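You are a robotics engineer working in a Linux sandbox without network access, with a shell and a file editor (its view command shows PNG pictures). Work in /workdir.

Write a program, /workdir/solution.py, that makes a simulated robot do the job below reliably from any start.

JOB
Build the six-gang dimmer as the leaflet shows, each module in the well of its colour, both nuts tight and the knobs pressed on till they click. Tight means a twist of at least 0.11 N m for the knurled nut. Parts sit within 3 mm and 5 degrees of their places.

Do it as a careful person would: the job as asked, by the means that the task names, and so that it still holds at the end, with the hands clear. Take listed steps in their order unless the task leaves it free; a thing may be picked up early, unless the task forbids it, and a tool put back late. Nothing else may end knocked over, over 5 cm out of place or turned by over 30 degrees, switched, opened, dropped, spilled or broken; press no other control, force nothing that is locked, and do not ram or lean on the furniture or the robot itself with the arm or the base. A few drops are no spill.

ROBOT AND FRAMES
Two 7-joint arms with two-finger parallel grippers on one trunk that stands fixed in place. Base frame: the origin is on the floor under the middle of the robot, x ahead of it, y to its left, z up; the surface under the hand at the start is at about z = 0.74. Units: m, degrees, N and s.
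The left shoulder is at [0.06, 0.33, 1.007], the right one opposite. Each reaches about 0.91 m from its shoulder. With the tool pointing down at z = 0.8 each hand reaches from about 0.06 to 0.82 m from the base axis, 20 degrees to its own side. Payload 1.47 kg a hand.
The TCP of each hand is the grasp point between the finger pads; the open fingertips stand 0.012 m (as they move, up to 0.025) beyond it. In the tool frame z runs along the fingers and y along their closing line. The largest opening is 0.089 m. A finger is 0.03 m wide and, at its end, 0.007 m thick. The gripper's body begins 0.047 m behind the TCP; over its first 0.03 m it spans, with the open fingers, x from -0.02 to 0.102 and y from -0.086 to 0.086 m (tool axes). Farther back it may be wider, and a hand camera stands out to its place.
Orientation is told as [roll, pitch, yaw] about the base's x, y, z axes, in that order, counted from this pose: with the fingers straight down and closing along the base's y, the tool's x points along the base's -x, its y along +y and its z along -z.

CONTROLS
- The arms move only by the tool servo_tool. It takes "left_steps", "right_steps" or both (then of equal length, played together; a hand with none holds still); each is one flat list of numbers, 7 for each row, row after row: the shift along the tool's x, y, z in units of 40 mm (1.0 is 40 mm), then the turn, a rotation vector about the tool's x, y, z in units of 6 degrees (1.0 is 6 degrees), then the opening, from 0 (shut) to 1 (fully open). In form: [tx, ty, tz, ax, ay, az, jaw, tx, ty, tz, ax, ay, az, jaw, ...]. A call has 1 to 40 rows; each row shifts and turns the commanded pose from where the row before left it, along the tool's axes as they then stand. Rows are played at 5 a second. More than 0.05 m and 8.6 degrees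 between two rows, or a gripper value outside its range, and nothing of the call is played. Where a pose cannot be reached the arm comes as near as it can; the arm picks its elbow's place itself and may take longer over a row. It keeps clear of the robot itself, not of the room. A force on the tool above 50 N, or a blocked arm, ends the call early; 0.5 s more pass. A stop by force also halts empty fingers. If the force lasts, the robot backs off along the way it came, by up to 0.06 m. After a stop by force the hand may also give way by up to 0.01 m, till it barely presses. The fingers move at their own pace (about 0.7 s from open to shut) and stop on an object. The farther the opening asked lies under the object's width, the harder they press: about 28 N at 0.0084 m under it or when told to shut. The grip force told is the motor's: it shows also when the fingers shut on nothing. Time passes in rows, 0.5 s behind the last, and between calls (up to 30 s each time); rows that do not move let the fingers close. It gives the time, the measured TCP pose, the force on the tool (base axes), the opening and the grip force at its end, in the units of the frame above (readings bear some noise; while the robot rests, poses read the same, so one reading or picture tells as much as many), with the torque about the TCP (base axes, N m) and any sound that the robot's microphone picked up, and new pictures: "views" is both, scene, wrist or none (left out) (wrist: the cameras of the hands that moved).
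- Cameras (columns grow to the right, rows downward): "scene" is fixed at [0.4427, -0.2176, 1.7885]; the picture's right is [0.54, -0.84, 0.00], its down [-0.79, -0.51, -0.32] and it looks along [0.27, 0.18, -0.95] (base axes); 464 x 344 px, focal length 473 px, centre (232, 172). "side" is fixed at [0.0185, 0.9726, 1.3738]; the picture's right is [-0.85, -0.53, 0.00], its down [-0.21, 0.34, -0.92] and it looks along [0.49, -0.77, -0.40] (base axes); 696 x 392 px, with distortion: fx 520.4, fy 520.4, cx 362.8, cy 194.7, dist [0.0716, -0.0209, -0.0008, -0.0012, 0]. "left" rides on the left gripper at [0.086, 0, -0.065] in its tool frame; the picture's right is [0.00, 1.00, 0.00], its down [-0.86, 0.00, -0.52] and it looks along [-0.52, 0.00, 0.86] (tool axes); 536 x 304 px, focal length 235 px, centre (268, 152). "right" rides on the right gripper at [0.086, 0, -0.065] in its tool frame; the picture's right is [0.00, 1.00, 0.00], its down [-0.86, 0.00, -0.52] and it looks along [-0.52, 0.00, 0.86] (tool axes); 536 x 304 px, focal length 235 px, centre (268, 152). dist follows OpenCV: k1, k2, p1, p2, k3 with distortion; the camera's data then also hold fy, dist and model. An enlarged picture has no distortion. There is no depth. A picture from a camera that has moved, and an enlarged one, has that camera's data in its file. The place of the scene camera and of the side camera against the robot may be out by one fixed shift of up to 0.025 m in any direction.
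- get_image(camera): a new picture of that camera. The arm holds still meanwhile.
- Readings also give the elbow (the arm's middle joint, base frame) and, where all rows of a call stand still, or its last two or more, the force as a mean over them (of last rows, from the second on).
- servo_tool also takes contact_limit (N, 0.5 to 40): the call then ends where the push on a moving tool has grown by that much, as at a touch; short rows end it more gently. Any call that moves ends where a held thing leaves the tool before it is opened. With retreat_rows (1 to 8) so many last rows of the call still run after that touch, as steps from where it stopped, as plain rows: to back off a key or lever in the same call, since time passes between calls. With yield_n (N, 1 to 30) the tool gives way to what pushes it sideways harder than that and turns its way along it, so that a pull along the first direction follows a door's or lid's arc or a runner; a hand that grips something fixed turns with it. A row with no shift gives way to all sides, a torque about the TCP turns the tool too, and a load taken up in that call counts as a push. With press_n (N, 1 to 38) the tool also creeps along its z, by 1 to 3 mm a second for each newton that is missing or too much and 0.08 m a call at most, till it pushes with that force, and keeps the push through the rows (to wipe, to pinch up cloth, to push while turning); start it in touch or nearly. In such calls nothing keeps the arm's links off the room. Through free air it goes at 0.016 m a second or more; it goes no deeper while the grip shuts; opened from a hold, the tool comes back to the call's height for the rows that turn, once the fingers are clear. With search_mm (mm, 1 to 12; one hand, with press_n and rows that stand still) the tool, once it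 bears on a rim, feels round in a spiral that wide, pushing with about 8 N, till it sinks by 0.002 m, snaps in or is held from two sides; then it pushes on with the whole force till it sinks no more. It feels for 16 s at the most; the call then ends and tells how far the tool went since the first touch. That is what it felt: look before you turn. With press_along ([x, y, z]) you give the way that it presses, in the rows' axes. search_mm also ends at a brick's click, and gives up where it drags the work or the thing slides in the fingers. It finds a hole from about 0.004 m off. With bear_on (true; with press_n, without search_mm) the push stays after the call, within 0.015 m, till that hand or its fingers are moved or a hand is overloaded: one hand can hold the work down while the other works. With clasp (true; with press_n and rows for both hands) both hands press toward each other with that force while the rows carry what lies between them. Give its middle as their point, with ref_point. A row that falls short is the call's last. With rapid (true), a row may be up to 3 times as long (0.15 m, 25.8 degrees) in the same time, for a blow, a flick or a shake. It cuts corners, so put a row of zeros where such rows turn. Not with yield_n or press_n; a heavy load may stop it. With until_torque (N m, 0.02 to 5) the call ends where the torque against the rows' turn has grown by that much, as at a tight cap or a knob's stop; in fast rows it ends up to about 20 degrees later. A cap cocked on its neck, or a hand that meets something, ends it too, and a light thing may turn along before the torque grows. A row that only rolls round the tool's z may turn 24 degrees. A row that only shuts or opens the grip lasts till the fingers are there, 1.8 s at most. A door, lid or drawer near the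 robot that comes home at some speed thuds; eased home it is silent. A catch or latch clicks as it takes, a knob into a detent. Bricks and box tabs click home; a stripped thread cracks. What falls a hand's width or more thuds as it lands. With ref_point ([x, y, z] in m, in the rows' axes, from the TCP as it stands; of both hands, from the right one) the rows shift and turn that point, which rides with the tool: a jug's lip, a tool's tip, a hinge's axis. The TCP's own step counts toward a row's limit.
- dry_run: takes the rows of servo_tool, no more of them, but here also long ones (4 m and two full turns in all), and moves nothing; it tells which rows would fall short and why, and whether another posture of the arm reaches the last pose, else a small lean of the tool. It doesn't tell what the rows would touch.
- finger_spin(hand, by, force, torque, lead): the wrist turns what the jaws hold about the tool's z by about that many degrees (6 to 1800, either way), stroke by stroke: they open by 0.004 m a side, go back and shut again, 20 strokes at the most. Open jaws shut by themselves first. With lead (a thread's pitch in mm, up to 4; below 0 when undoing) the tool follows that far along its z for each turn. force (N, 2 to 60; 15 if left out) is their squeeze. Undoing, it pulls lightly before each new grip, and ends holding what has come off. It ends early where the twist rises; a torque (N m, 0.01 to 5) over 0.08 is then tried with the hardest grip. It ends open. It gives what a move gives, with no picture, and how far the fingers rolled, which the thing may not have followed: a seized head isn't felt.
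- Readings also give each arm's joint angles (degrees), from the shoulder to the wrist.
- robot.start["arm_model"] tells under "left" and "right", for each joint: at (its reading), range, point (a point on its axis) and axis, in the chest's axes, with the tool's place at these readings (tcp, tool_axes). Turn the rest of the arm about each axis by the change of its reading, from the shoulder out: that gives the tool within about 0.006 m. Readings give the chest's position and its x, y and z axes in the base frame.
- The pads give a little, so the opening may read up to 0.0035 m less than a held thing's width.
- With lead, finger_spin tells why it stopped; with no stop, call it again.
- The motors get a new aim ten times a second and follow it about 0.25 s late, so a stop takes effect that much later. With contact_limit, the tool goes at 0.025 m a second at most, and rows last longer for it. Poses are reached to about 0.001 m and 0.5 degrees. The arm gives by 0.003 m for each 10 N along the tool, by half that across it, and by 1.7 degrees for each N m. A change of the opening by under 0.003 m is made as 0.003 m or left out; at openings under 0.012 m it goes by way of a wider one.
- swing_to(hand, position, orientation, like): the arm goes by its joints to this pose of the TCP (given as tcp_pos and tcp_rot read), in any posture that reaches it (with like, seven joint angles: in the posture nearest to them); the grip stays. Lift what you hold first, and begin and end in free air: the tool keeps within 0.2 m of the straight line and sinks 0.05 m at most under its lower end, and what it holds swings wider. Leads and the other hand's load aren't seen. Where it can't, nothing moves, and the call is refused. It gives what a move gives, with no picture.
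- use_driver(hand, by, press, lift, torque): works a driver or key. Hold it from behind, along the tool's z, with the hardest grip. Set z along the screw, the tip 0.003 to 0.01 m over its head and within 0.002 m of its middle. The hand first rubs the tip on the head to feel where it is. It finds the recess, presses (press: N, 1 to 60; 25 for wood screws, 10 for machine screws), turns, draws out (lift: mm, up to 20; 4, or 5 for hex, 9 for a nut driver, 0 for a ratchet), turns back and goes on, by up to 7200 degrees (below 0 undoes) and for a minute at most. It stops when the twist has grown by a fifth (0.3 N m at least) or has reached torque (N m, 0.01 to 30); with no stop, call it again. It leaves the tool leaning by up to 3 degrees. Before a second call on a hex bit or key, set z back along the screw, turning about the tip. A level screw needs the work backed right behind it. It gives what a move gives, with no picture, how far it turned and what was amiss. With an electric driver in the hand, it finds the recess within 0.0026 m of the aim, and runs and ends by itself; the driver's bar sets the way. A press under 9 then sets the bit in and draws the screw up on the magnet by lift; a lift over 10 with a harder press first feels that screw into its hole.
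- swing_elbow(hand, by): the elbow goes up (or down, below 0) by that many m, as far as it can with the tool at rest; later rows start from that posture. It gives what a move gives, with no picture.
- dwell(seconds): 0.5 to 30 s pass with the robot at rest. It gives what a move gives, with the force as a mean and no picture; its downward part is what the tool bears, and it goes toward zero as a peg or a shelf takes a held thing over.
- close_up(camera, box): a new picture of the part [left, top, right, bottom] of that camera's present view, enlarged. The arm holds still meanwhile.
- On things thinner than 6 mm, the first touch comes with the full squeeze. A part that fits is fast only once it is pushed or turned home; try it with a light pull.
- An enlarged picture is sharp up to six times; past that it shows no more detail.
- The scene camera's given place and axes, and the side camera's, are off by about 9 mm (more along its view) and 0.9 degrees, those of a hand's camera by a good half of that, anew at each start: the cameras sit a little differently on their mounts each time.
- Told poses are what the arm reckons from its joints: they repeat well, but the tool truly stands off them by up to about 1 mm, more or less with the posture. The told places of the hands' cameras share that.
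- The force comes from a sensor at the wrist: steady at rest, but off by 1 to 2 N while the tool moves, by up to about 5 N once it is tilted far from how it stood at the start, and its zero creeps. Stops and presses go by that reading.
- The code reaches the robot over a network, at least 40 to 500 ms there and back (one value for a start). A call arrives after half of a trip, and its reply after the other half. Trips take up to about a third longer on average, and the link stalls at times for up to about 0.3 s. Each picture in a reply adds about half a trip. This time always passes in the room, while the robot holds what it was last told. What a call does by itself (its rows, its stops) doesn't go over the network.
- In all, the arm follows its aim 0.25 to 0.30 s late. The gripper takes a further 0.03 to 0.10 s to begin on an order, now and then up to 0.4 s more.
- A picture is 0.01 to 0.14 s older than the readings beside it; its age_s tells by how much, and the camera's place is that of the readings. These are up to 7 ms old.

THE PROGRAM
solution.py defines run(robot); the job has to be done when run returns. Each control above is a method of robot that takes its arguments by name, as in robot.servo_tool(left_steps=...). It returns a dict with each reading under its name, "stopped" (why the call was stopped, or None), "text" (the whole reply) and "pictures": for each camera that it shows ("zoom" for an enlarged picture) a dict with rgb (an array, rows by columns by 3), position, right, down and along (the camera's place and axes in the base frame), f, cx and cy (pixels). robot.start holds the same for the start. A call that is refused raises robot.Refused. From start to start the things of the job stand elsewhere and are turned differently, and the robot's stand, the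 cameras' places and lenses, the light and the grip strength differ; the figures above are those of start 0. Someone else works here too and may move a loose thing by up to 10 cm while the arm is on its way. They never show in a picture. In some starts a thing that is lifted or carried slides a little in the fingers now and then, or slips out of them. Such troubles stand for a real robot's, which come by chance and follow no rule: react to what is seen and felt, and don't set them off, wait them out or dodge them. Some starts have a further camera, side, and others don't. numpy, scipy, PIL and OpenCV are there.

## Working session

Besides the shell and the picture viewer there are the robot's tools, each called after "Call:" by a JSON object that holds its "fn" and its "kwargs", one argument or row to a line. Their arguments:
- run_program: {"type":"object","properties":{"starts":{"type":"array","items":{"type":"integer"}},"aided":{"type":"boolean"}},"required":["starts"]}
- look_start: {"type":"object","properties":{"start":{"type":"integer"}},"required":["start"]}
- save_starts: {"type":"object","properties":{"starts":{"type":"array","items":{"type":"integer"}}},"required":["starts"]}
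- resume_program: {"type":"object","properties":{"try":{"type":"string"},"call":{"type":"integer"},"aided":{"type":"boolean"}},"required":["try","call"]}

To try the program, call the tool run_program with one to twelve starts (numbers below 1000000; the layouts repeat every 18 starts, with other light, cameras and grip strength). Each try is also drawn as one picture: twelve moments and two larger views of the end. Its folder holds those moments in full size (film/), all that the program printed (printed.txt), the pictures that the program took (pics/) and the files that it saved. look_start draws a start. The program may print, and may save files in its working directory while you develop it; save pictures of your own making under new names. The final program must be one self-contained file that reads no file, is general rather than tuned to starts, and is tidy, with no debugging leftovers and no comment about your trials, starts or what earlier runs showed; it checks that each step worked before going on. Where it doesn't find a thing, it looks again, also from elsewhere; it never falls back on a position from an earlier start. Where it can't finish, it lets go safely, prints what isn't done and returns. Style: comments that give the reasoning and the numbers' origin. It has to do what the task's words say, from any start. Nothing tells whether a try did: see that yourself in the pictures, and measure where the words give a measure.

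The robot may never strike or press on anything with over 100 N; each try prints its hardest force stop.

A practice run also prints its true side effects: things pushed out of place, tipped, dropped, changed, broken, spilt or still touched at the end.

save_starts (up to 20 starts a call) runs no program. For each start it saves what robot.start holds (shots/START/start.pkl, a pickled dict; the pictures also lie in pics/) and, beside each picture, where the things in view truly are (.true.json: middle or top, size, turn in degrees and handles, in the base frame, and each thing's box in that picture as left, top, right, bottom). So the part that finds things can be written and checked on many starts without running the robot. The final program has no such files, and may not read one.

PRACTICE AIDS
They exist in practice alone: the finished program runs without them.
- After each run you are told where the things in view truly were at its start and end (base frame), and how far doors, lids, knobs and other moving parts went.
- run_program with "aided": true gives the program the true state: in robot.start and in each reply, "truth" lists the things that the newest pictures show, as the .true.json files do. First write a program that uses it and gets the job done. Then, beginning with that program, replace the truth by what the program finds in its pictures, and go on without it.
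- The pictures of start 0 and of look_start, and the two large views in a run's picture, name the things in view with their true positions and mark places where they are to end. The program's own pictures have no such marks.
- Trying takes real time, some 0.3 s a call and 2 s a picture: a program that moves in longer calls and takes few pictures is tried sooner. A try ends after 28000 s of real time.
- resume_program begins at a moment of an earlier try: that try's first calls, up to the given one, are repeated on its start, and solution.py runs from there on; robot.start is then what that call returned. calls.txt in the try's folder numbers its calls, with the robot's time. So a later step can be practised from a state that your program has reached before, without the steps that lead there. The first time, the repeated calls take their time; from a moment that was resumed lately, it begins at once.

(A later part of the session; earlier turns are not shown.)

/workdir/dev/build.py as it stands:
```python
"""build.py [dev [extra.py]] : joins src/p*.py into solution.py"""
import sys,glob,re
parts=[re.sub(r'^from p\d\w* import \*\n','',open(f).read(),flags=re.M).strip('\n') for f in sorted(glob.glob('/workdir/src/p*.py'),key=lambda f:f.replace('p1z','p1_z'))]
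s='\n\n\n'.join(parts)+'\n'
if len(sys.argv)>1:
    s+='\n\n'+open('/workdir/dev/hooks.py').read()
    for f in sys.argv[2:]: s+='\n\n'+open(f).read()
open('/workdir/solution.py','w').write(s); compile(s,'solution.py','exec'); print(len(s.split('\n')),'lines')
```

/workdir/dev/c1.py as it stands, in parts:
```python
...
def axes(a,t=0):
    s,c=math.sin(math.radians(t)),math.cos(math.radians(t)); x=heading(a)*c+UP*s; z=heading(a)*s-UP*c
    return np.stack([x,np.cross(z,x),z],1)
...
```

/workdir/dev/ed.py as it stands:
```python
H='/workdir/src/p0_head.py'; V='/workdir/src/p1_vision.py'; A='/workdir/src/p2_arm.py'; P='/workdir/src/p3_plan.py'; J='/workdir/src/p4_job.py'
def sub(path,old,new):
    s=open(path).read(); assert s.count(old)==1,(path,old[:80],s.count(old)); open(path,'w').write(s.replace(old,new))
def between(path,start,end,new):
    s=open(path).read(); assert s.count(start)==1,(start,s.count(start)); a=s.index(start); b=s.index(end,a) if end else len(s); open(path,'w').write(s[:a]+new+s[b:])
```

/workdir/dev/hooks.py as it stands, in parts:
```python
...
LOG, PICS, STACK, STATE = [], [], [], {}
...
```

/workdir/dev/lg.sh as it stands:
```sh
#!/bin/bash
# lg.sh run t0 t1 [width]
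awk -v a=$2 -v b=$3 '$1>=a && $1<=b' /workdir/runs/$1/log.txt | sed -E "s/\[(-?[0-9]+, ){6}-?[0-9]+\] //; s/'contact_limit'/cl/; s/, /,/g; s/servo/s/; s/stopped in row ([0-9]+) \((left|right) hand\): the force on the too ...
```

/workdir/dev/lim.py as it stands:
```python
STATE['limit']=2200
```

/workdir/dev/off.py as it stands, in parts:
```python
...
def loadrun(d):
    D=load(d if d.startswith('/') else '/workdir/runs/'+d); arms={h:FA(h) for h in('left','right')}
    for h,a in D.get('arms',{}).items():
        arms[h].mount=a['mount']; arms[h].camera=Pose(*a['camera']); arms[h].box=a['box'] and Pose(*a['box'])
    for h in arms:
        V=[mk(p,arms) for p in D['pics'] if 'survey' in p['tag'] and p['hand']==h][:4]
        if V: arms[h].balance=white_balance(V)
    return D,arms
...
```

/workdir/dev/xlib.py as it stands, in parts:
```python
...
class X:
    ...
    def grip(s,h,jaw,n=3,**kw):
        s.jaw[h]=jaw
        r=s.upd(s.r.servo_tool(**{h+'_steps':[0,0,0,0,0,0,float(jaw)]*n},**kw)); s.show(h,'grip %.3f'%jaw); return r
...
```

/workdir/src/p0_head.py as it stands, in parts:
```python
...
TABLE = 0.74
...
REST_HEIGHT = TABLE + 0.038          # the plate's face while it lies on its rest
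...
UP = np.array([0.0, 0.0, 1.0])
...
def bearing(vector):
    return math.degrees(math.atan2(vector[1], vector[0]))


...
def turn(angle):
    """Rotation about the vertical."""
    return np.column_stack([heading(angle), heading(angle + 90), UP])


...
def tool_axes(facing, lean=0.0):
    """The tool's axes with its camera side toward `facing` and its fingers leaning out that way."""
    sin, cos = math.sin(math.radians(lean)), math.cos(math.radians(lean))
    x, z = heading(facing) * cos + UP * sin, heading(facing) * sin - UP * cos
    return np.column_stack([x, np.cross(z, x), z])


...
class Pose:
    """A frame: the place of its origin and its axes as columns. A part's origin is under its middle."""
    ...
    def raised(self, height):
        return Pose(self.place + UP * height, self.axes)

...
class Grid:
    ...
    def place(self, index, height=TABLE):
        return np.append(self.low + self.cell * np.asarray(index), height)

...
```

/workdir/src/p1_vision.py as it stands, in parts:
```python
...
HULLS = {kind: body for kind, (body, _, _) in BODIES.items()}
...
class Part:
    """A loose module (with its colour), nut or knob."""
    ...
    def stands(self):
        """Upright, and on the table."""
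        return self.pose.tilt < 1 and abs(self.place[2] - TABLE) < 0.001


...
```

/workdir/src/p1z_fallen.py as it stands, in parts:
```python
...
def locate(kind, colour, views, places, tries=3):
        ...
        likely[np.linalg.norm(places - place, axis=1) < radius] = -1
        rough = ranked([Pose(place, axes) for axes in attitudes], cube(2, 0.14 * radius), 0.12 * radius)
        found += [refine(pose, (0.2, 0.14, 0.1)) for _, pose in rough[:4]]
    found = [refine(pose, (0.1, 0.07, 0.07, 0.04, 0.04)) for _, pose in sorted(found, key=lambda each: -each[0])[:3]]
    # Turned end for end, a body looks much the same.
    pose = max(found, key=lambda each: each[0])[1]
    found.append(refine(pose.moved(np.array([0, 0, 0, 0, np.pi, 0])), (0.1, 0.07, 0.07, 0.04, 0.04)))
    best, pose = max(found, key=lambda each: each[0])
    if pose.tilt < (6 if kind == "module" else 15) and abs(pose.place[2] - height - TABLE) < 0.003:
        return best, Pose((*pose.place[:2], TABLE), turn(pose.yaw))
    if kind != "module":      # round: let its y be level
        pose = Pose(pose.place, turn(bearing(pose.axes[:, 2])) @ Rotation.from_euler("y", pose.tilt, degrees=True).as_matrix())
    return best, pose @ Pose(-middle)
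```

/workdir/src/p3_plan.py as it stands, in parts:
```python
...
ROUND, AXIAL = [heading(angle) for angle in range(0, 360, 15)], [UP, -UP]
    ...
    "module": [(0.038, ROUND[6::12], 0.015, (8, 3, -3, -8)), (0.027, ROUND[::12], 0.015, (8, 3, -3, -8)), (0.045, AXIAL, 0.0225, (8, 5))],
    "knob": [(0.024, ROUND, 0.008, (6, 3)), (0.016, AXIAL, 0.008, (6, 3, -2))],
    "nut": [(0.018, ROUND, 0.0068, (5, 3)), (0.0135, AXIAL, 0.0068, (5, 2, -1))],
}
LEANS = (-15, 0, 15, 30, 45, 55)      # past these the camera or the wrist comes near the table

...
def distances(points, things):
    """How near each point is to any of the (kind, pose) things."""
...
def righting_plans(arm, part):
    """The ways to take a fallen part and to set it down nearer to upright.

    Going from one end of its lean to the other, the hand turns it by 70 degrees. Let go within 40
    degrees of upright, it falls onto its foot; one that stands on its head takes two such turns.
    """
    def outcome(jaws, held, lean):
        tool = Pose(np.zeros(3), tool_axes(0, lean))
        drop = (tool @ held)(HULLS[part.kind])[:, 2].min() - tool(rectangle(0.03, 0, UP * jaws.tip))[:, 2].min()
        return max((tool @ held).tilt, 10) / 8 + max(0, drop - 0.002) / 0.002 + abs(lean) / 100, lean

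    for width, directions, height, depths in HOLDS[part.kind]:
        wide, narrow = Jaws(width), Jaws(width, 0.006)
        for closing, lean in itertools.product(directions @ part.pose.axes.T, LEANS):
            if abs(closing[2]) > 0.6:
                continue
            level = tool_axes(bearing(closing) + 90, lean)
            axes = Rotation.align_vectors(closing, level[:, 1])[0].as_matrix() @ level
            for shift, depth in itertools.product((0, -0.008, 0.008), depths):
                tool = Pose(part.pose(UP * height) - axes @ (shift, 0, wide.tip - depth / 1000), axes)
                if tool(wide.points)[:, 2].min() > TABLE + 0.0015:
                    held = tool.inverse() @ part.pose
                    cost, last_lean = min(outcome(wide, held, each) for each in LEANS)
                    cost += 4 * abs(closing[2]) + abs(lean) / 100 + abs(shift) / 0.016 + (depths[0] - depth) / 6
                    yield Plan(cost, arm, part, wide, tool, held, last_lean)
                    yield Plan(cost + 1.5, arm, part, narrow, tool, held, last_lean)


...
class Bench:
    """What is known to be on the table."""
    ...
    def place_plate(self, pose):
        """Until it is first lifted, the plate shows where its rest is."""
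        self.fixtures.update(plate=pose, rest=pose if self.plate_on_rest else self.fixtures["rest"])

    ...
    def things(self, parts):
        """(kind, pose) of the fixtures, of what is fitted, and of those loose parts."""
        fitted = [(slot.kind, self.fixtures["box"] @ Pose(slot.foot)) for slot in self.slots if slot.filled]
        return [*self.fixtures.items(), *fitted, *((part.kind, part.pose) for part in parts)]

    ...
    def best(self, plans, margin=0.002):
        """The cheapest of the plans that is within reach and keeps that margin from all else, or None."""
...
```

```bash
cd /workdir; cat >> dev/ed.py <<'E'
F='/workdir/src/p1z_fallen.py'
E
cat dev/t17.py; cd dev; python - <<'E'
from ed import *
between(F,"    if pose.tilt < (6 if kind",None,'''    if kind != "module":      # round: let its y be level
        pose = Pose(pose.place, turn(bearing(pose.axes[:, 2])) @ Rotation.from_euler("y", pose.tilt, degrees=True).as_matrix())
    # On the bare table a part lies on one of its faces, which is truer than the match.
    face = max(np.vstack([pose.axes.T, -pose.axes.T]), key=lambda axis: axis[2])
    flat = Pose(pose.place, Rotation.align_vectors(UP, face)[0].as_matrix() @ pose.axes) @ Pose(-middle)
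    gap = flat(HULLS[kind])[:, 2].min() - TABLE
    if abs(gap) < 0.003 and math.degrees(math.acos(min(face[2], 1))) < (6 if kind == "module" else 18):
        return best, flat.raised(-gap)
    return best, pose @ Pose(-middle)
''')
sub(P,"LEANS = (-15, 0, 15, 30, 45, 55) ","LEANS = (-30, -15, 0, 15, 30, 45, 55) ")
sub(P,'''    Going from one end of its lean to the other, the hand turns it by 70 degrees. Let go within 40
    degrees of upright, it falls onto its foot; one that stands on its head takes two such turns.
''','''    Going from one end of its lean to the other, the hand turns it by 85 degrees. Let go within 40
    degrees of upright it falls onto its foot, and up to 120 onto its side; so one that stands on
    its head takes two such turns.
''')
sub(P,'''        return max((tool @ held).tilt, 10) / 8 + max(0, drop - 0.002) / 0.002 + abs(lean) / 100, lean''',
'''        cost = np.interp((tool @ held).tilt, (15, 32, 50, 110, 125, 180), (0, 2, 9, 10, 18, 20))
        return cost + max(0, drop - 0.002) / 0.002 + abs(lean) / 100, lean''')
sub(P,'''"knob": [(0.024, ROUND, 0.008, (6, 3)), (0.016, AXIAL, 0.008, (6, 3, -2))],
    "nut": [(0.018, ROUND, 0.0068, (5, 3)), (0.0135, AXIAL, 0.0068, (5, 2, -1))],''','''"knob": [(0.024, ROUND, 0.008, (6, 4, 2)), (0.016, AXIAL, 0.008, (6, 3, -2))],
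    "nut": [(0.018, ROUND, 0.0068, (5, 3, 1.5)), (0.0135, AXIAL, 0.0068, (5, 2, -1, -3))],''')
E
```

```text
from ds import *
import p1_vision
D,arms=loadrun('028_start102'); ims=[]; seen=set()
def fc(width):
    pieces=(((-0.002, 0.002), (0.011, 0.002), (-0.002, -0.045), (0.017, -0.045)), ((0.0,-0.03),(0.018,-0.03),(-0.002,-0.065),(0.028,-0.065)))
    return np.array([[(x, side * (width / 2 + y), fingertip(width) + z) for x in (-0.017, 0.017) for y, z in profile] for side in (-1, 1) for profile in pieces])
D2,arms2=loadrun('027_start2')
for DD,aa in((D,arms),(D2,arms2)):
  for p in DD['pics']:
    k=(round(p['width'],2),p['f']<240)
    if k in seen or not k[1]: continue
    seen.add(k); v=mk(p,aa); im=np.uint8(255*(v.rgb/255)**0.5)
    for f in v.fingers: cv2.polylines(im,[cv2.convexHull(np.int32(v.project(f)))],True,(255,0,0),1)
    for f in v.tool(fc(p['width'])): cv2.polylines(im,[cv2.convexHull(np.int32(v.project(f)))],True,(0,255,0),1)
    cv2.putText(im,'%.3f'%p['width'],(3,20),0,0.6,(255,255,0),2); ims.append(im)
sheet(ims,3,sc=0.85)
D,arms=loadrun('026_start0'); v=[mk(p,arms) for p in D['pics'] if 'survey' in p['tag']][0]; u=np.int32(v.project(np.array([0.457,0.05,0.752]))); print(np.int32(100*v.colour('gold')[u[1]-9:u[1]+10,u[0]-9:u[0]+10]))
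```

```bash
cd /workdir/dev; cat > t18.py <<'E'
from off import *
import time
D,arms=loadrun('028_start102')
b=Bench(); b.fixtures['box']=arms['left'].box; b.place_plate(Pose((0.6,-0.35,REST_HEIGHT))); print(b.fixtures['box'].place)
rng=np.random.default_rng(1)
def lie(kind,R,xy):
    p=Pose((*xy,0),R); return p.raised(TABLE-p(HULLS[kind])[:,2].min())
Ry=lambda a:Rotation.from_euler('y',a,degrees=True).as_matrix(); Rx=lambda a:Rotation.from_euler('x',a,degrees=True).as_matrix()
for kind,name,R in (('knob','side',Ry(90)),('knob','head',Ry(180)),('nut','side',Ry(90)),('nut','head',Ry(180)),('module','side',Ry(90)),('module','end',Rx(90)),('module','head',Ry(132)),('module','head2',Rx(142))):
    out=[]
    for k in range(10):
        while 1:
            xy=rng.uniform((0.38,-0.5),(0.8,0.5))
            if distances(np.array([[*xy,TABLE+0.01]]),b.things([])+[('shade',b.fixtures['plate'])])[0]>0.04: break
        part=Part(kind,lie(kind,turn(rng.uniform(0,360))@R,xy),'red',True); b.parts=[part]; t=time.time()
        p=b.best((p for a in arms.values() for p in righting_plans(a,part)),margin=0.001)
        if p is None: out.append('none'); continue
        tool=Pose(np.zeros(3),tool_axes(0,p.lean))
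        out.append('%.0f>%d:%.0f(c%.0f w%.0f)'%(np.degrees(np.arcsin(p.tool.axes[2,0])),p.lean,(tool@p.held).tilt,p.cost,p.grip.width*1000))
    print(kind,name,'%.1fs'%(time.time()-t),*out)
E
python t18.py
```

```text
[ 0.66 -0.03  0.74]
knob side 0.2s -30>45:15(c2 w24) 45>-30:15(c3 w24) -30>45:15(c2 w24) -15>55:20(c3 w24) -15>55:20(c2 w24) 55>-15:20(c2 w24) -30>45:15(c2 w24) 30>0:90(c11 w16) 55>-15:20(c2 w24) 30>-30:30(c3 w24)
knob head 0.4s -15>55:110(c11 w24) -15>55:110(c11 w24) -15>55:110(c11 w24) 45>-30:105(c12 w24) -15>55:110(c11 w24) -15>55:110(c11 w24) -15>55:110(c11 w24) -15>55:110(c12 w24) -15>55:110(c11 w24) 45>-30:105(c13 w24)
nut side 0.2s 55>-15:20(c3 w18) 0>55:35(c6 w18) -0>55:35(c5 w18) 55>-15:20(c2 w18) -15>55:20(c3 w18) 55>-15:20(c2 w18) -0>55:35(c6 w18) -15>55:20(c3 w18) -0>55:35(c6 w18) 55>-15:20(c3 w18)
nut head 0.3s -30>45:105(c15 w18) -30>45:105(c15 w18) -30>45:105(c15 w18) -30>45:105(c15 w18) -30>45:105(c15 w18) -30>45:105(c15 w18) -30>45:105(c15 w18) -30>45:105(c14 w18) -30>45:105(c14 w18) -30>45:105(c14 w18)
module side 0.2s -15>55:20(c2 w38) 45>-30:15(c7 w38) 45>-30:15(c1 w38) 15>55:50(c10 w38) -15>55:20(c2 w38) 45>-30:15(c2 w38) -15>55:20(c1 w38) -15>55:20(c2 w38) 15>55:50(c10 w38) 15>-30:45(c10 w38)
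module end 0.2s -15>55:20(c2 w27) -15>55:20(c1 w27) -15>55:20(c2 w27) 0>55:35(c4 w27) -30>45:15(c2 w27) -15>55:20(c2 w27) -30>45:15(c1 w27) -15>55:20(c5 w27) -15>55:20(c1 w27) 45>-30:15(c1 w27)
module head 0.1s -15>55:62(c10 w38) 55>-30:47(c9 w38) -30>55:47(c9 w38) -30>55:47(c9 w38) 45>-30:57(c10 w38) -30>55:47(c9 w38) -30>55:47(c9 w38) 55>-30:47(c9 w38) 55>-30:47(c9 w38) -30>55:47(c9 w38)
module head2 0.1s 0>-30:112(c12 w27) 45>-30:67(c10 w27) 15>55:102(c11 w27) -30>55:57(c10 w27) -15>55:72(c11 w27) 45>-30:67(c11 w27) -0>55:87(c10 w27) -30>55:57(c11 w27) -15>55:72(c10 w27) 55>-30:57(c10 w27)
```

```bash
cd /workdir; python dev/build.py dev dev/lim.py
```

```text
1834 lines
```

Call:
{"fn": "run_program", "kwargs": {
  "starts": [100,101,103,107]
}}

```text
start 100: the program ran to its end; ended at 321 s after 147 calls; force stops 0; side effects: dim module1 is still touched; picture: runs/033_start100/film.png
truly, at the start (base frame, m): dimmer module middle [0.725, -0.074, 0.762], turned 95.0 degrees; dimmer module middle [0.856, -0.359, 0.762], turned -133.0 degrees; dimmer module middle [0.793, -0.253, 0.762], turned 136.0 degrees; dimmer module middle [0.598, -0.136, 0.762], turned -169.0 degrees; dimmer module middle [0.614, -0.258, 0.762], turned -41.0 degrees; dimmer module middle [0.471, 0.054, 0.762], turned -151.0 degrees; faceplate middle [0.579, 0.204, 0.775], turned -64.0 degrees; knurled nut middle [0.485, -0.054, 0.747], turned -70.0 degrees; knurled nut middle [0.42, -0.094, 0.747], turned -20.0 degrees; dimmer knob middle [0.51, -0.103, 0.748], turned 148.0 degrees; dimmer knob middle [0.73, -0.286, 0.748], turned -6.0 degrees; dimmer knob middle [0.71, -0.404, 0.748], turned 84.0 degrees; dimmer knob middle [0.661, -0.1, 0.748], turned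 -91.0 degrees; dimmer knob middle [0.795, 0.056, 0.748], turned -89.0 degrees; dimmer knob middle [0.732, 0.094, 0.748], turned 65.0 degrees; plate rest middle [0.579, 0.204, 0.758], turned -64.0 degrees
truly, at the end (base frame, m): dimmer module middle [0.64, -0.015, 0.766], turned 91.0 degrees; dimmer module middle [0.856, -0.36, 0.762], turned -133.0 degrees; dimmer module middle [0.64, 0.056, 0.766], turned -90.0 degrees; dimmer module middle [0.58, -0.015, 0.766], turned -89.0 degrees; dimmer module middle [0.58, 0.02, 0.766], turned 90.0 degrees; dimmer module middle [0.58, 0.055, 0.766], turned -90.0 degrees; faceplate middle [0.579, 0.204, 0.775], turned -64.0 degrees; knurled nut middle [0.485, -0.054, 0.747], turned -70.0 degrees; knurled nut middle [0.42, -0.094, 0.747], turned -20.0 degrees; dimmer knob middle [0.51, -0.103, 0.748], turned 148.0 degrees; dimmer knob middle [0.73, -0.286, 0.748], turned -6.0 degrees; dimmer knob middle [0.71, -0.404, 0.748], turned 84.0 degrees; dimmer knob middle [0.661, -0.1, 0.748], turned -91.0 degrees; dimmer knob middle [0.795, 0.056, 0.748], turned -89.0 degrees; dimmer knob middle [0.732, 0.094, 0.748], turned 65.0 degrees; plate rest middle [0.579, 0.204, 0.758], turned -64.0 degrees
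Traceback (most recent call last):
  File "solution.py", line 1824, in run
    job = Job(robot); main(job)
                      ~~~~^^^^^
  File "solution.py", line 1820, in main
    def main(job): job.build()
                   ~~~~~~~~~^^
  File "solution.py", line 1732, in build
    self.step()
    ~~~~~~~~~^^
  File "solution.py", line 1713, in step
    self.fit_next(self.stage())
    ~~~~~~~~~~~~~^^^^^^^^^^^^^^
  File "solution.py", line 1612, in fit_next
    self.fetch([part for part in self.bench.standing() if any(slot.takes(part) for slot in slots)], slots)
    ~~~~~~~~~~^^^^^^^^^^^^^^^^^^^^^^^^^^^^^^^^^^^^^^^^^^^^^^^^^^^^^^^^^^^^^^^^^^^^^^^^^^^^^^^^^^^^^^^^^^^^
  File "solution.py", line 1761, in g
    try: return f(*a, **k)
                ~^^^^^^^^^
  File "solution.py", line 1583, in fetch
    self.set_down(plan, arm if arm in takers or not takers or plan.lean > 20 else takers[0])
    ~~~~~~~~~~~~~^^^^^^^^^^^^^^^^^^^^^^^^^^^^^^^^^^^^^^^^^^^^^^^^^^^^^^^^^^^^^^^^^^^^^^^^^^^
  File "solution.py", line 1761, in g
    try: return f(*a, **k)
                ~^^^^^^^^^
  File "solution.py", line 1466, in set_down
    tool = self.bench.free_spot(plan, taker)
  File "solution.py", line 1196, in free_spot
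    rolls = [arm.facing(plan.tool) - arm.outward(plan.tool.place)] * plan.part.stands + [0, 45, -45, 90, -90]
            ~~~~~~~~~~~~~~~~~~~~~~~~~~~~~~~~~~~~~~~~~~~~~~~~~~~~~~~^~~~~~~~~~~~~~~~~~
TypeError: can't multiply sequence by non-int of type 'numpy.bool'

t=320 cpu=20 pics=52

start 101: the program ran to its end; ended at 334 s after 168 calls; force stops 0; side effects: dim knob3 is still touched; picture: runs/033_start101/film.png
truly, at the start (base frame, m): dimmer module middle [0.549, 0.029, 0.762], turned -61.0 degrees; dimmer module middle [0.641, -0.296, 0.762], turned 103.0 degrees; dimmer module middle [0.708, -0.179, 0.762], turned 97.0 degrees; dimmer module middle [0.713, -0.511, 0.762], turned -12.0 degrees; dimmer module middle [0.746, -0.27, 0.762], turned -32.0 degrees; dimmer module middle [0.728, 0.103, 0.762], turned 134.0 degrees; faceplate middle [0.529, 0.19, 0.775], turned -75.0 degrees; knurled nut middle [0.678, -0.235, 0.747], turned -136.0 degrees; knurled nut middle [0.629, -0.451, 0.747], turned 101.0 degrees; dimmer knob middle [0.818, -0.183, 0.748], turned 44.0 degrees; dimmer knob middle [0.625, -0.212, 0.748], turned 49.0 degrees; dimmer knob middle [0.794, -0.113, 0.748], turned -114.0 degrees; dimmer knob middle [0.702, -0.118, 0.748], turned -32.0 degrees; dimmer knob middle [0.656, 0.202, 0.748], turned -90.0 degrees; dimmer knob middle [0.631, 0.145, 0.748], turned -153.0 degrees; plate rest middle [0.529, 0.19, 0.758], turned -75.0 degrees
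truly, at the end (base frame, m): dimmer module middle [0.69, -0.066, 0.766], turned -90.0 degrees; dimmer module middle [0.69, -0.03, 0.766], turned -91.0 degrees; dimmer module middle [0.69, 0.006, 0.766], turned 90.0 degrees; dimmer module middle [0.63, -0.066, 0.766], turned 90.0 degrees; dimmer module middle [0.63, -0.03, 0.766], turned 90.0 degrees; dimmer module middle [0.63, 0.006, 0.766], turned 90.0 degrees; faceplate middle [0.529, 0.19, 0.775], turned -75.0 degrees; knurled nut middle [0.678, -0.235, 0.747], turned -136.0 degrees; knurled nut middle [0.629, -0.451, 0.747], turned 101.0 degrees; dimmer knob middle [0.818, -0.183, 0.748], turned 44.0 degrees; dimmer knob middle [0.625, -0.212, 0.748], turned 49.0 degrees; dimmer knob middle [0.794, -0.113, 0.748], turned -114.0 degrees; dimmer knob middle [0.702, -0.118, 0.748], turned -32.0 degrees; dimmer knob middle [0.656, 0.202, 0.748], turned -90.0 degrees; dimmer knob middle [0.631, 0.145, 0.748], turned -153.0 degrees; leaflet middle [0.996, -0.017, 0.873], turned -88.0 degrees
Traceback (most recent call last):
  File "solution.py", line 1824, in run
    job = Job(robot); main(job)
                      ~~~~^^^^^
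  File "solution.py", line 1820, in main
    def main(job): job.build()
                   ~~~~~~~~~^^
  File "solution.py", line 1732, in build
    self.step()
    ~~~~~~~~~^^
  File "solution.py", line 1711, in step
    self.fit_plate()
    ~~~~~~~~~~~~~~^^
  File "solution.py", line 1761, in g
    try: return f(*a, **k)
                ~^^^^^^^^^
  File "solution.py", line 1668, in fit_plate
    self.fetch(near, [])
    ~~~~~~~~~~^^^^^^^^^^
  File "solution.py", line 1761, in g
    try: return f(*a, **k)
                ~^^^^^^^^^
  File "solution.py", line 1583, in fetch
    self.set_down(plan, arm if arm in takers or not takers or plan.lean > 20 else takers[0])
    ~~~~~~~~~~~~~^^^^^^^^^^^^^^^^^^^^^^^^^^^^^^^^^^^^^^^^^^^^^^^^^^^^^^^^^^^^^^^^^^^^^^^^^^^
  File "solution.py", line 1761, in g
    try: return f(*a, **k)
                ~^^^^^^^^^
  File "solution.py", line 1466, in set_down
    tool = self.bench.free_spot(plan, taker)
  File "solution.py", line 1196, in free_spot
    rolls = [arm.facing(plan.tool) - arm.outward(plan.tool.place)] * plan.part.stands + [0, 45, -45, 90, -90]
            ~~~~~~~~~~~~~~~~~~~~~~~~~~~~~~~~~~~~~~~~~~~~~~~~~~~~~~~^~~~~~~~~~~~~~~~~~
TypeError: can't multiply sequence by non-int of type 'numpy.bool'

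t=333 cpu=21 pics=57

start 103: the program ran to its end; ended at 408 s after 227 calls; force stops 0; side effects: dim module2 is still touched; picture: runs/033_start103/film.png
truly, at the start (base frame, m): dimmer module middle [0.68, -0.184, 0.762], turned 147.0 degrees; dimmer module middle [0.573, -0.081, 0.762], turned -152.0 degrees; dimmer module middle [0.819, -0.196, 0.762], turned -123.0 degrees; dimmer module middle [0.61, -0.305, 0.762], turned -115.0 degrees; dimmer module middle [0.738, 0.087, 0.762], turned -25.0 degrees; dimmer module middle [0.435, 0.065, 0.762], turned 165.0 degrees; faceplate middle [0.502, 0.341, 0.775], turned -115.0 degrees; knurled nut middle [0.69, 0.001, 0.747], turned -40.0 degrees; knurled nut middle [0.638, -0.005, 0.747], turned 82.0 degrees; dimmer knob middle [0.719, 0.2, 0.748], turned -59.0 degrees; dimmer knob middle [0.469, -0.104, 0.748], turned -14.0 degrees; dimmer knob middle [0.727, -0.053, 0.748], turned 22.0 degrees; dimmer knob middle [0.516, 0.174, 0.748], turned -14.0 degrees; dimmer knob middle [0.703, 0.357, 0.748], turned -53.0 degrees; dimmer knob middle [0.789, 0.438, 0.748], turned -8.0 degrees; plate rest middle [0.502, 0.341, 0.758], turned -115.0 degrees
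truly, at the end (base frame, m): dimmer module middle [0.58, 0.156, 0.766], turned -90.0 degrees; dimmer module middle [0.58, 0.12, 0.766], turned -90.0 degrees; dimmer module middle [0.819, -0.195, 0.763], turned -123.0 degrees; dimmer module middle [0.58, 0.084, 0.766], turned 90.0 degrees; dimmer module middle [0.64, 0.121, 0.766], turned -90.0 degrees; dimmer module middle [0.64, 0.085, 0.766], turned 90.0 degrees; faceplate middle [0.502, 0.341, 0.775], turned -115.0 degrees; knurled nut middle [0.69, 0.001, 0.747], turned -40.0 degrees; knurled nut middle [0.638, -0.005, 0.747], turned 82.0 degrees; dimmer knob middle [0.719, 0.2, 0.748], turned -59.0 degrees; dimmer knob middle [0.469, -0.104, 0.748], turned -14.0 degrees; dimmer knob middle [0.727, -0.053, 0.748], turned 22.0 degrees; dimmer knob middle [0.516, 0.174, 0.748], turned -14.0 degrees; dimmer knob middle [0.703, 0.357, 0.748], turned -53.0 degrees; dimmer knob middle [0.789, 0.438, 0.748], turned -8.0 degrees; plate rest middle [0.502, 0.341, 0.758], turned -115.0 degrees
182 s: the part slipped out of the fingers
Traceback (most recent call last):
  File "solution.py", line 1824, in run
    job = Job(robot); main(job)
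                      ~~~~^^^^^
  File "solution.py", line 1820, in main
    def main(job): job.build()
                   ~~~~~~~~~^^
  File "solution.py", line 1732, in build
    self.step()
    ~~~~~~~~~^^
  File "solution.py", line 1713, in step
    self.fit_next(self.stage())
    ~~~~~~~~~~~~~^^^^^^^^^^^^^^
  File "solution.py", line 1612, in fit_next
    self.fetch([part for part in self.bench.standing() if any(slot.takes(part) for slot in slots)], slots)
    ~~~~~~~~~~^^^^^^^^^^^^^^^^^^^^^^^^^^^^^^^^^^^^^^^^^^^^^^^^^^^^^^^^^^^^^^^^^^^^^^^^^^^^^^^^^^^^^^^^^^^^
  File "solution.py", line 1761, in g
    try: return f(*a, **k)
                ~^^^^^^^^^
  File "solution.py", line 1583, in fetch
    self.set_down(plan, arm if arm in takers or not takers or plan.lean > 20 else takers[0])
    ~~~~~~~~~~~~~^^^^^^^^^^^^^^^^^^^^^^^^^^^^^^^^^^^^^^^^^^^^^^^^^^^^^^^^^^^^^^^^^^^^^^^^^^^
  File "solution.py", line 1761, in g
    try: return f(*a, **k)
                ~^^^^^^^^^
  File "solution.py", line 1466, in set_down
    tool = self.bench.free_spot(plan, taker)
  File "solution.py", line 1196, in free_spot
    rolls = [arm.facing(plan.tool) - arm.outward(plan.tool.place)] * plan.part.stands + [0, 45, -45, 90, -90]
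            ~~~~~~~~~~~~~~~~~~~~~~~~~~~~~~~~~~~~~~~~~~~~~~~~~~~~~~~^~~~~~~~~~~~~~~~~~
TypeError: can't multiply sequence by non-int of type 'numpy.bool'

t=407 cpu=36 pics=86

start 107: the program ran to its end; ended at 642 s after 323 calls; force stops 0; side effects: dim module2 is still touched; picture: runs/033_start107/film.png
truly, at the start (base frame, m): dimmer module middle [0.463, -0.185, 0.762], turned 79.0 degrees; dimmer module middle [0.647, -0.282, 0.762], turned 146.0 degrees; dimmer module middle [0.842, -0.079, 0.762], turned 116.0 degrees; dimmer module middle [0.583, -0.359, 0.762], turned 112.0 degrees; dimmer module middle [0.446, 0.149, 0.762], turned -29.0 degrees; dimmer module middle [0.444, 0.024, 0.762], turned -29.0 degrees; faceplate middle [0.596, 0.353, 0.775], turned -119.0 degrees; knurled nut middle [0.452, 0.234, 0.747], turned 119.0 degrees; knurled nut middle [0.739, 0.129, 0.747], turned -172.0 degrees; dimmer knob middle [0.637, -0.218, 0.748], turned 2.0 degrees; dimmer knob middle [0.693, -0.03, 0.748], turned -117.0 degrees; dimmer knob middle [0.53, -0.144, 0.748], turned 8.0 degrees; dimmer knob middle [0.818, 0.039, 0.748], turned 159.0 degrees; dimmer knob middle [0.756, 0.226, 0.748], turned -133.0 degrees; dimmer knob middle [0.712, 0.415, 0.748], turned -160.0 degrees
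truly, at the end (base frame, m): dimmer module middle [0.58, 0.155, 0.766], turned 90.0 degrees; dimmer module middle [0.58, 0.12, 0.766], turned -90.0 degrees; dimmer module middle [0.841, -0.077, 0.762], turned 116.0 degrees; dimmer module middle [0.58, 0.084, 0.766], turned -90.0 degrees; dimmer module middle [0.64, 0.12, 0.766], turned -90.0 degrees; dimmer module middle [0.64, 0.085, 0.766], turned -90.0 degrees; faceplate middle [0.596, 0.353, 0.775], turned -119.0 degrees; knurled nut middle [0.452, 0.234, 0.747], turned 119.0 degrees; knurled nut middle [0.739, 0.129, 0.747], turned -172.0 degrees; dimmer knob middle [0.637, -0.218, 0.748], turned 2.0 degrees; dimmer knob middle [0.693, -0.03, 0.748], turned -117.0 degrees; dimmer knob middle [0.53, -0.144, 0.748], turned 8.0 degrees; dimmer knob middle [0.818, 0.039, 0.748], turned 159.0 degrees; dimmer knob middle [0.756, 0.226, 0.748], turned -133.0 degrees; dimmer knob middle [0.712, 0.415, 0.748], turned -160.0 degrees; leaflet middle [0.967, 0.179, 0.873], turned -90.0 degrees
154 s: the part slipped out of the fingers
264 s: the part slipped out of the fingers
465 s: the part slipped out of the fingers
Traceback (most recent call last):
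  File "solution.py", line 1824, in run
    job = Job(robot); main(job)
                      ~~~~^^^^^
  File "solution.py", line 1820, in main
    def main(job): job.build()
                   ~~~~~~~~~^^
  File "solution.py", line 1732, in build
    self.step()
    ~~~~~~~~~^^
  File "solution.py", line 1713, in step
    self.fit_next(self.stage())
    ~~~~~~~~~~~~~^^^^^^^^^^^^^^
  File "solution.py", line 1612, in fit_next
    self.fetch([part for part in self.bench.standing() if any(slot.takes(part) for slot in slots)], slots)
    ~~~~~~~~~~^^^^^^^^^^^^^^^^^^^^^^^^^^^^^^^^^^^^^^^^^^^^^^^^^^^^^^^^^^^^^^^^^^^^^^^^^^^^^^^^^^^^^^^^^^^^
  File "solution.py", line 1761, in g
    try: return f(*a, **k)
                ~^^^^^^^^^
  File "solution.py", line 1583, in fetch
    self.set_down(plan, arm if arm in takers or not takers or plan.lean > 20 else takers[0])
    ~~~~~~~~~~~~~^^^^^^^^^^^^^^^^^^^^^^^^^^^^^^^^^^^^^^^^^^^^^^^^^^^^^^^^^^^^^^^^^^^^^^^^^^^
  File "solution.py", line 1761, in g
    try: return f(*a, **k)
                ~^^^^^^^^^
  File "solution.py", line 1466, in set_down
    tool = self.bench.free_spot(plan, taker)
  File "solution.py", line 1196, in free_spot
    rolls = [arm.facing(plan.tool) - arm.outward(plan.tool.place)] * plan.part.stands + [0, 45, -45, 90, -90]
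            ~~~~~~~~~~~~~~~~~~~~~~~~~~~~~~~~~~~~~~~~~~~~~~~~~~~~~~~^~~~~~~~~~~~~~~~~~
TypeError: can't multiply sequence by non-int of type 'numpy.bool'

t=641 cpu=45 pics=147
```

```bash
cd /workdir/dev; python - <<'E'
from ed import *
sub(H if 0 else V,"return self.pose.tilt < 1 and abs(self.place[2] - TABLE) < 0.001","return bool(self.pose.tilt < 1 and abs(self.place[2] - TABLE) < 0.001)")
E
grep -E "SETBACK|RECOUNT|LOCATE|PLAN|MOUNT" ../runs/033_start107/log.txt | cut -c1-220; grep -E "SETBACK|RECOUNT|LOCATE" ../runs/033_start103/log.txt | cut -c1-220;  grep -E "SETBACK|RECOUNT|LOCATE" ../runs/033_start10[01]/log.txt | cut -c1-220
```

```text
  95.0 learn_bench/calibrate MOUNT [1.3, -0.9, -10.5] [-0.41, -0.06, -0.29] box [611.2, 120.9, 743.6] 90.08 rms 0.09 7
 131.6 learn_bench/calibrate MOUNT [0.2, 0.2, 7.1] [-0.71, 0.22, 0.12] box [611.2, 120.8, 744.2] 90.04 rms 0.1 7
 131.6 fetch PLAN left ('module', 'green', [447.5, 150.5, 755.0], 0) lean 0>0 w 0.038 0.05 facing -28 cost 0.7 clear 36.9 [0.0, 30.0] 180 cpu 0.1
 140.2 fetch PLAN left ('module', 'green', [446.6, 149.5, 755.0], 0) lean 0>0 w 0.038 0.05 facing -29 cost 0.7 clear 38.0 [0.0, 30.0] 180 cpu 0.0
 154.4 insert/travel SETBACK the part slipped out of the fingers
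 222.9 take_stock RECOUNT 49 [('module', 'green')] [('k', 516.0, 282.0), ('k', 632.0, 446.0), ('k', 566.0, 478.0), ('k', 488.0, 308.0), ('mg', 472.0, 147.0)]
 241.4 search LOCATE 61 module green 0.95 [470.8, 145.9, 755.0] tilt 0 near [472.0, 147.0, 758.0] 583
 241.4 fetch PLAN left ('module', 'blue', [445.5, 24.5, 755.0], 0) lean 0>0 w 0.038 0.05 facing -28 cost 0.8 clear 45.1 [-35.6, -30.0] 180 cpu 0.0
 249.7 fetch PLAN left ('module', 'blue', [445.3, 24.3, 755.0], 0) lean 0>0 w 0.038 0.05 facing -29 cost 0.8 clear 45.4 [-35.6, -30.0] 180 cpu 0.0
 264.3 insert/travel SETBACK the part slipped out of the fingers
 337.2 take_stock RECOUNT 86 [('module', 'blue')] [('mb', 499.0, 40.0)]
 360.4 search LOCATE 98 module blue 0.81 [498.9, 40.7, 755.0] tilt 0 near [502.0, 42.0, 761.0] 672
 360.4 fetch PLAN right ('module', 'green', [647.4, -281.3, 755.0], 0) lean 0>0 w 0.038 0.05 facing -36 cost 0.9 clear 20.7 [0.0, 30.0] 0 cpu 0.0
 370.3 fetch PLAN right ('module', 'green', [648.0, -281.6, 755.0], 0) lean 0>0 w 0.038 0.05 facing -34 cost 0.9 clear 20.3 [0.0, 30.0] 0 cpu 0.0
 400.6 fetch PLAN right ('module', 'red', [584.2, -358.6, 755.0], 0) lean 0>0 w 0.038 0.05 facing -68 cost 1.2 clear 99.4 [-35.6, 30.0] 0 cpu 0.0
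 406.9 fetch PLAN right ('module', 'red', [584.8, -359.2, 755.0], 0) lean 0>0 w 0.038 0.05 facing -68 cost 1.2 clear 100.0 [-35.6, 30.0] 0 cpu 0.0
 437.6 fetch PLAN left ('module', 'green', [470.8, 145.9, 755.0], 0) lean 0>0 w 0.038 0.05 facing -39 cost 1.4 clear 20.6 [0.0, -30.0] 180 cpu 0.0
 446.1 fetch PLAN left ('module', 'green', [471.0, 145.9, 755.0], 0) lean 0>0 w 0.038 0.05 facing -40 cost 0.9 clear 20.1 [0.0, -30.0] 180 cpu 0.0
 464.6 fetch/insert SETBACK the part slipped out of the fingers
 539.5 take_stock RECOUNT 123 [] [('k', 938.0, 450.0), ('k', 576.0, 486.0), ('k', 642.0, 450.0)]
 539.5 fetch PLAN right ('module', 'blue', [464.4, -184.5, 755.0], 0) lean 10>10 w 0.038 0.05 facing 80 cost 1.6 clear 31.9 [35.6, 30.0] 0 cpu 0.0
 547.5 fetch PLAN right ('module', 'blue', [464.2, -184.7, 755.0], 0) lean 10>10 w 0.038 0.05 facing 79 cost 1.6 clear 30.8 [35.6, 30.0] 0 cpu 0.0
 579.8 fetch PLAN left ('module', 'blue', [498.9, 40.7, 755.0], 0) lean 0>0 w 0.038 0.05 facing -47 cost 1.7 clear 6.1 [-35.6, -30.0] 180 cpu 0.0
 589.6 fetch PLAN left ('module', 'blue', [498.7, 40.2, 755.0], 0) lean 0>0 w 0.038 0.05 facing -46 cost 1.1 clear 6.4 [-35.6, -30.0] 180 cpu 0.0
 619.5 fetch PLAN right ('module', 'red', [842.8, -78.5, 755.0], 0) lean 35>35 w 0.027 0.039 facing 26 cost 6.3 clear 19.7 None None cpu 0.0
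 629.6 fetch PLAN right ('module', 'red', [842.3, -78.2, 755.0], 0) lean 35>35 w 0.027 0.039 facing 26 cost 5.8 clear 20.1 None None cpu 0.0
 181.9 insert/travel SETBACK the part slipped out of the fingers
 235.4 take_stock RECOUNT 51 [('module', 'red')] [('k', 440.0, 432.0), ('k', 576.0, 410.0), ('k', 458.0, 460.0), ('k', 578.0, 34.0), ('mr', 556.0, 12.0), ('mr', 596.0, -27.0)]
 256.6 search LOCATE 63 module red 0.59 [575.7, -7.6, 759.0] tilt 90 near [597.0, -26.0, 759.0] 598
 296.3 search LOCATE 67 module red 0.87 [560.3, -39.7, 755.0] tilt 0 near [560.0, -40.0, 758.0] 576
```

```bash
cd /workdir; cat > dev/lim.py <<'E'
STATE['limit']=3500
E
python dev/build.py dev dev/lim.py; dev/lg.sh 033_start103 256 300 230
```

```text
1834 lines
 256.6 look/travel #151 r s 10 [653.4,-143.1,873.0] [-0.1,14.2,-150.6] F [-0.4,0.5,-0.5] w 88.8 
 256.6 search LOCATE 63 module red 0.59 [575.7,-7.6,759.0] tilt 90 near [597.0,-26.0,759.0] 598
 256.6 rescue PLAN right ('module','red',[575.7,-7.6,759.0],90) lean -15>55 w 0.027 0.039 facing -12 cost 1.7 clear 12.6 None None cpu 0.1
 265.0 take/travel #153 r s 10 [579.0,-8.2,841.7] [-0.1,-15.2,168.3] F [-0.4,0.5,-0.1] w 38.8 
 269.1 rescue/take #154 r s 17 {cl: 5} [579.1,-8.3,774.5] [-0.1,-15.2,168.4] F [-0.4,0.9,-0.5] w 38.8 
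 270.5 rescue/take #155 r s 2 [579.2,-8.2,774.8] [-0.1,-15.2,168.4] F [-0.5,1.2,-0.2] w 27.2 
 272.7 travel/rise #156 r s 8 [579.7,-8.0,840.0] [-0.1,-15.2,168.3] F [-0.2,1.0,-1.1] w 27.2 
 276.8 set_down/travel #157 r s 17 [555.6,-52.6,844.9] [0.2,55.1,-104.9] F [-0.5,1.2,-1.3] w 27.2 
 280.8 rescue/set_down #158 r s 17 {cl: 4.0} [555.6,-52.4,776.8] [0.2,55.1,-104.9] F [-0.5,1.2,-1.1] w 27.2 
 282.9 rescue/set_down #159 r s 7 {cl: 3} [555.6,-52.1,768.8] [0.2,55.1,-104.9] F [-0.7,1.1,0.2] w 27.2 ["TOUCH 7
 284.1 set_down/release #160 r s 2 [555.6,-52.1,768.8] [0.2,55.1,-104.9] F [-0.6,1.2,-0.7] w 38.8 
 286.3 release/rise #161 r s 8 [555.5,-52.9,832.4] [0.2,55.1,-104.9] F [-0.6,1.1,-0.5] w 38.8 
 288.7 look/travel #162 r s 9 [445.2,-106.6,855.6] [0.4,45.2,-149.6] F [-0.6,0.8,-0.8] w 88.8 
 291.4 look/travel #164 r s 6 [524.0,-60.1,862.4] [-0.1,31.2,-149.8] F [-0.6,0.9,-0.6] w 88.8 
 293.6 look/travel #166 r s 7 [487.2,68.9,877.9] [0.2,14.4,-149.9] F [-0.3,0.6,-0.8] w 88.8 
 296.3 look/travel #168 r s 10 [618.8,-156.2,879.0] [0.1,14.4,-149.9] F [-0.4,1.1,-0.7] w 88.8 
 296.3 search LOCATE 67 module red 0.87 [560.3,-39.7,755.0] tilt 0 near [560.0,-40.0,758.0] 576
 296.3 fetch PLAN right ('module','red',[560.3,-39.7,755.0],0) lean 0>0 w 0.038 0.05 facing -15 cost 1.0 clear 33.6 [-35.6,30.0] 0 cpu 0.0
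```

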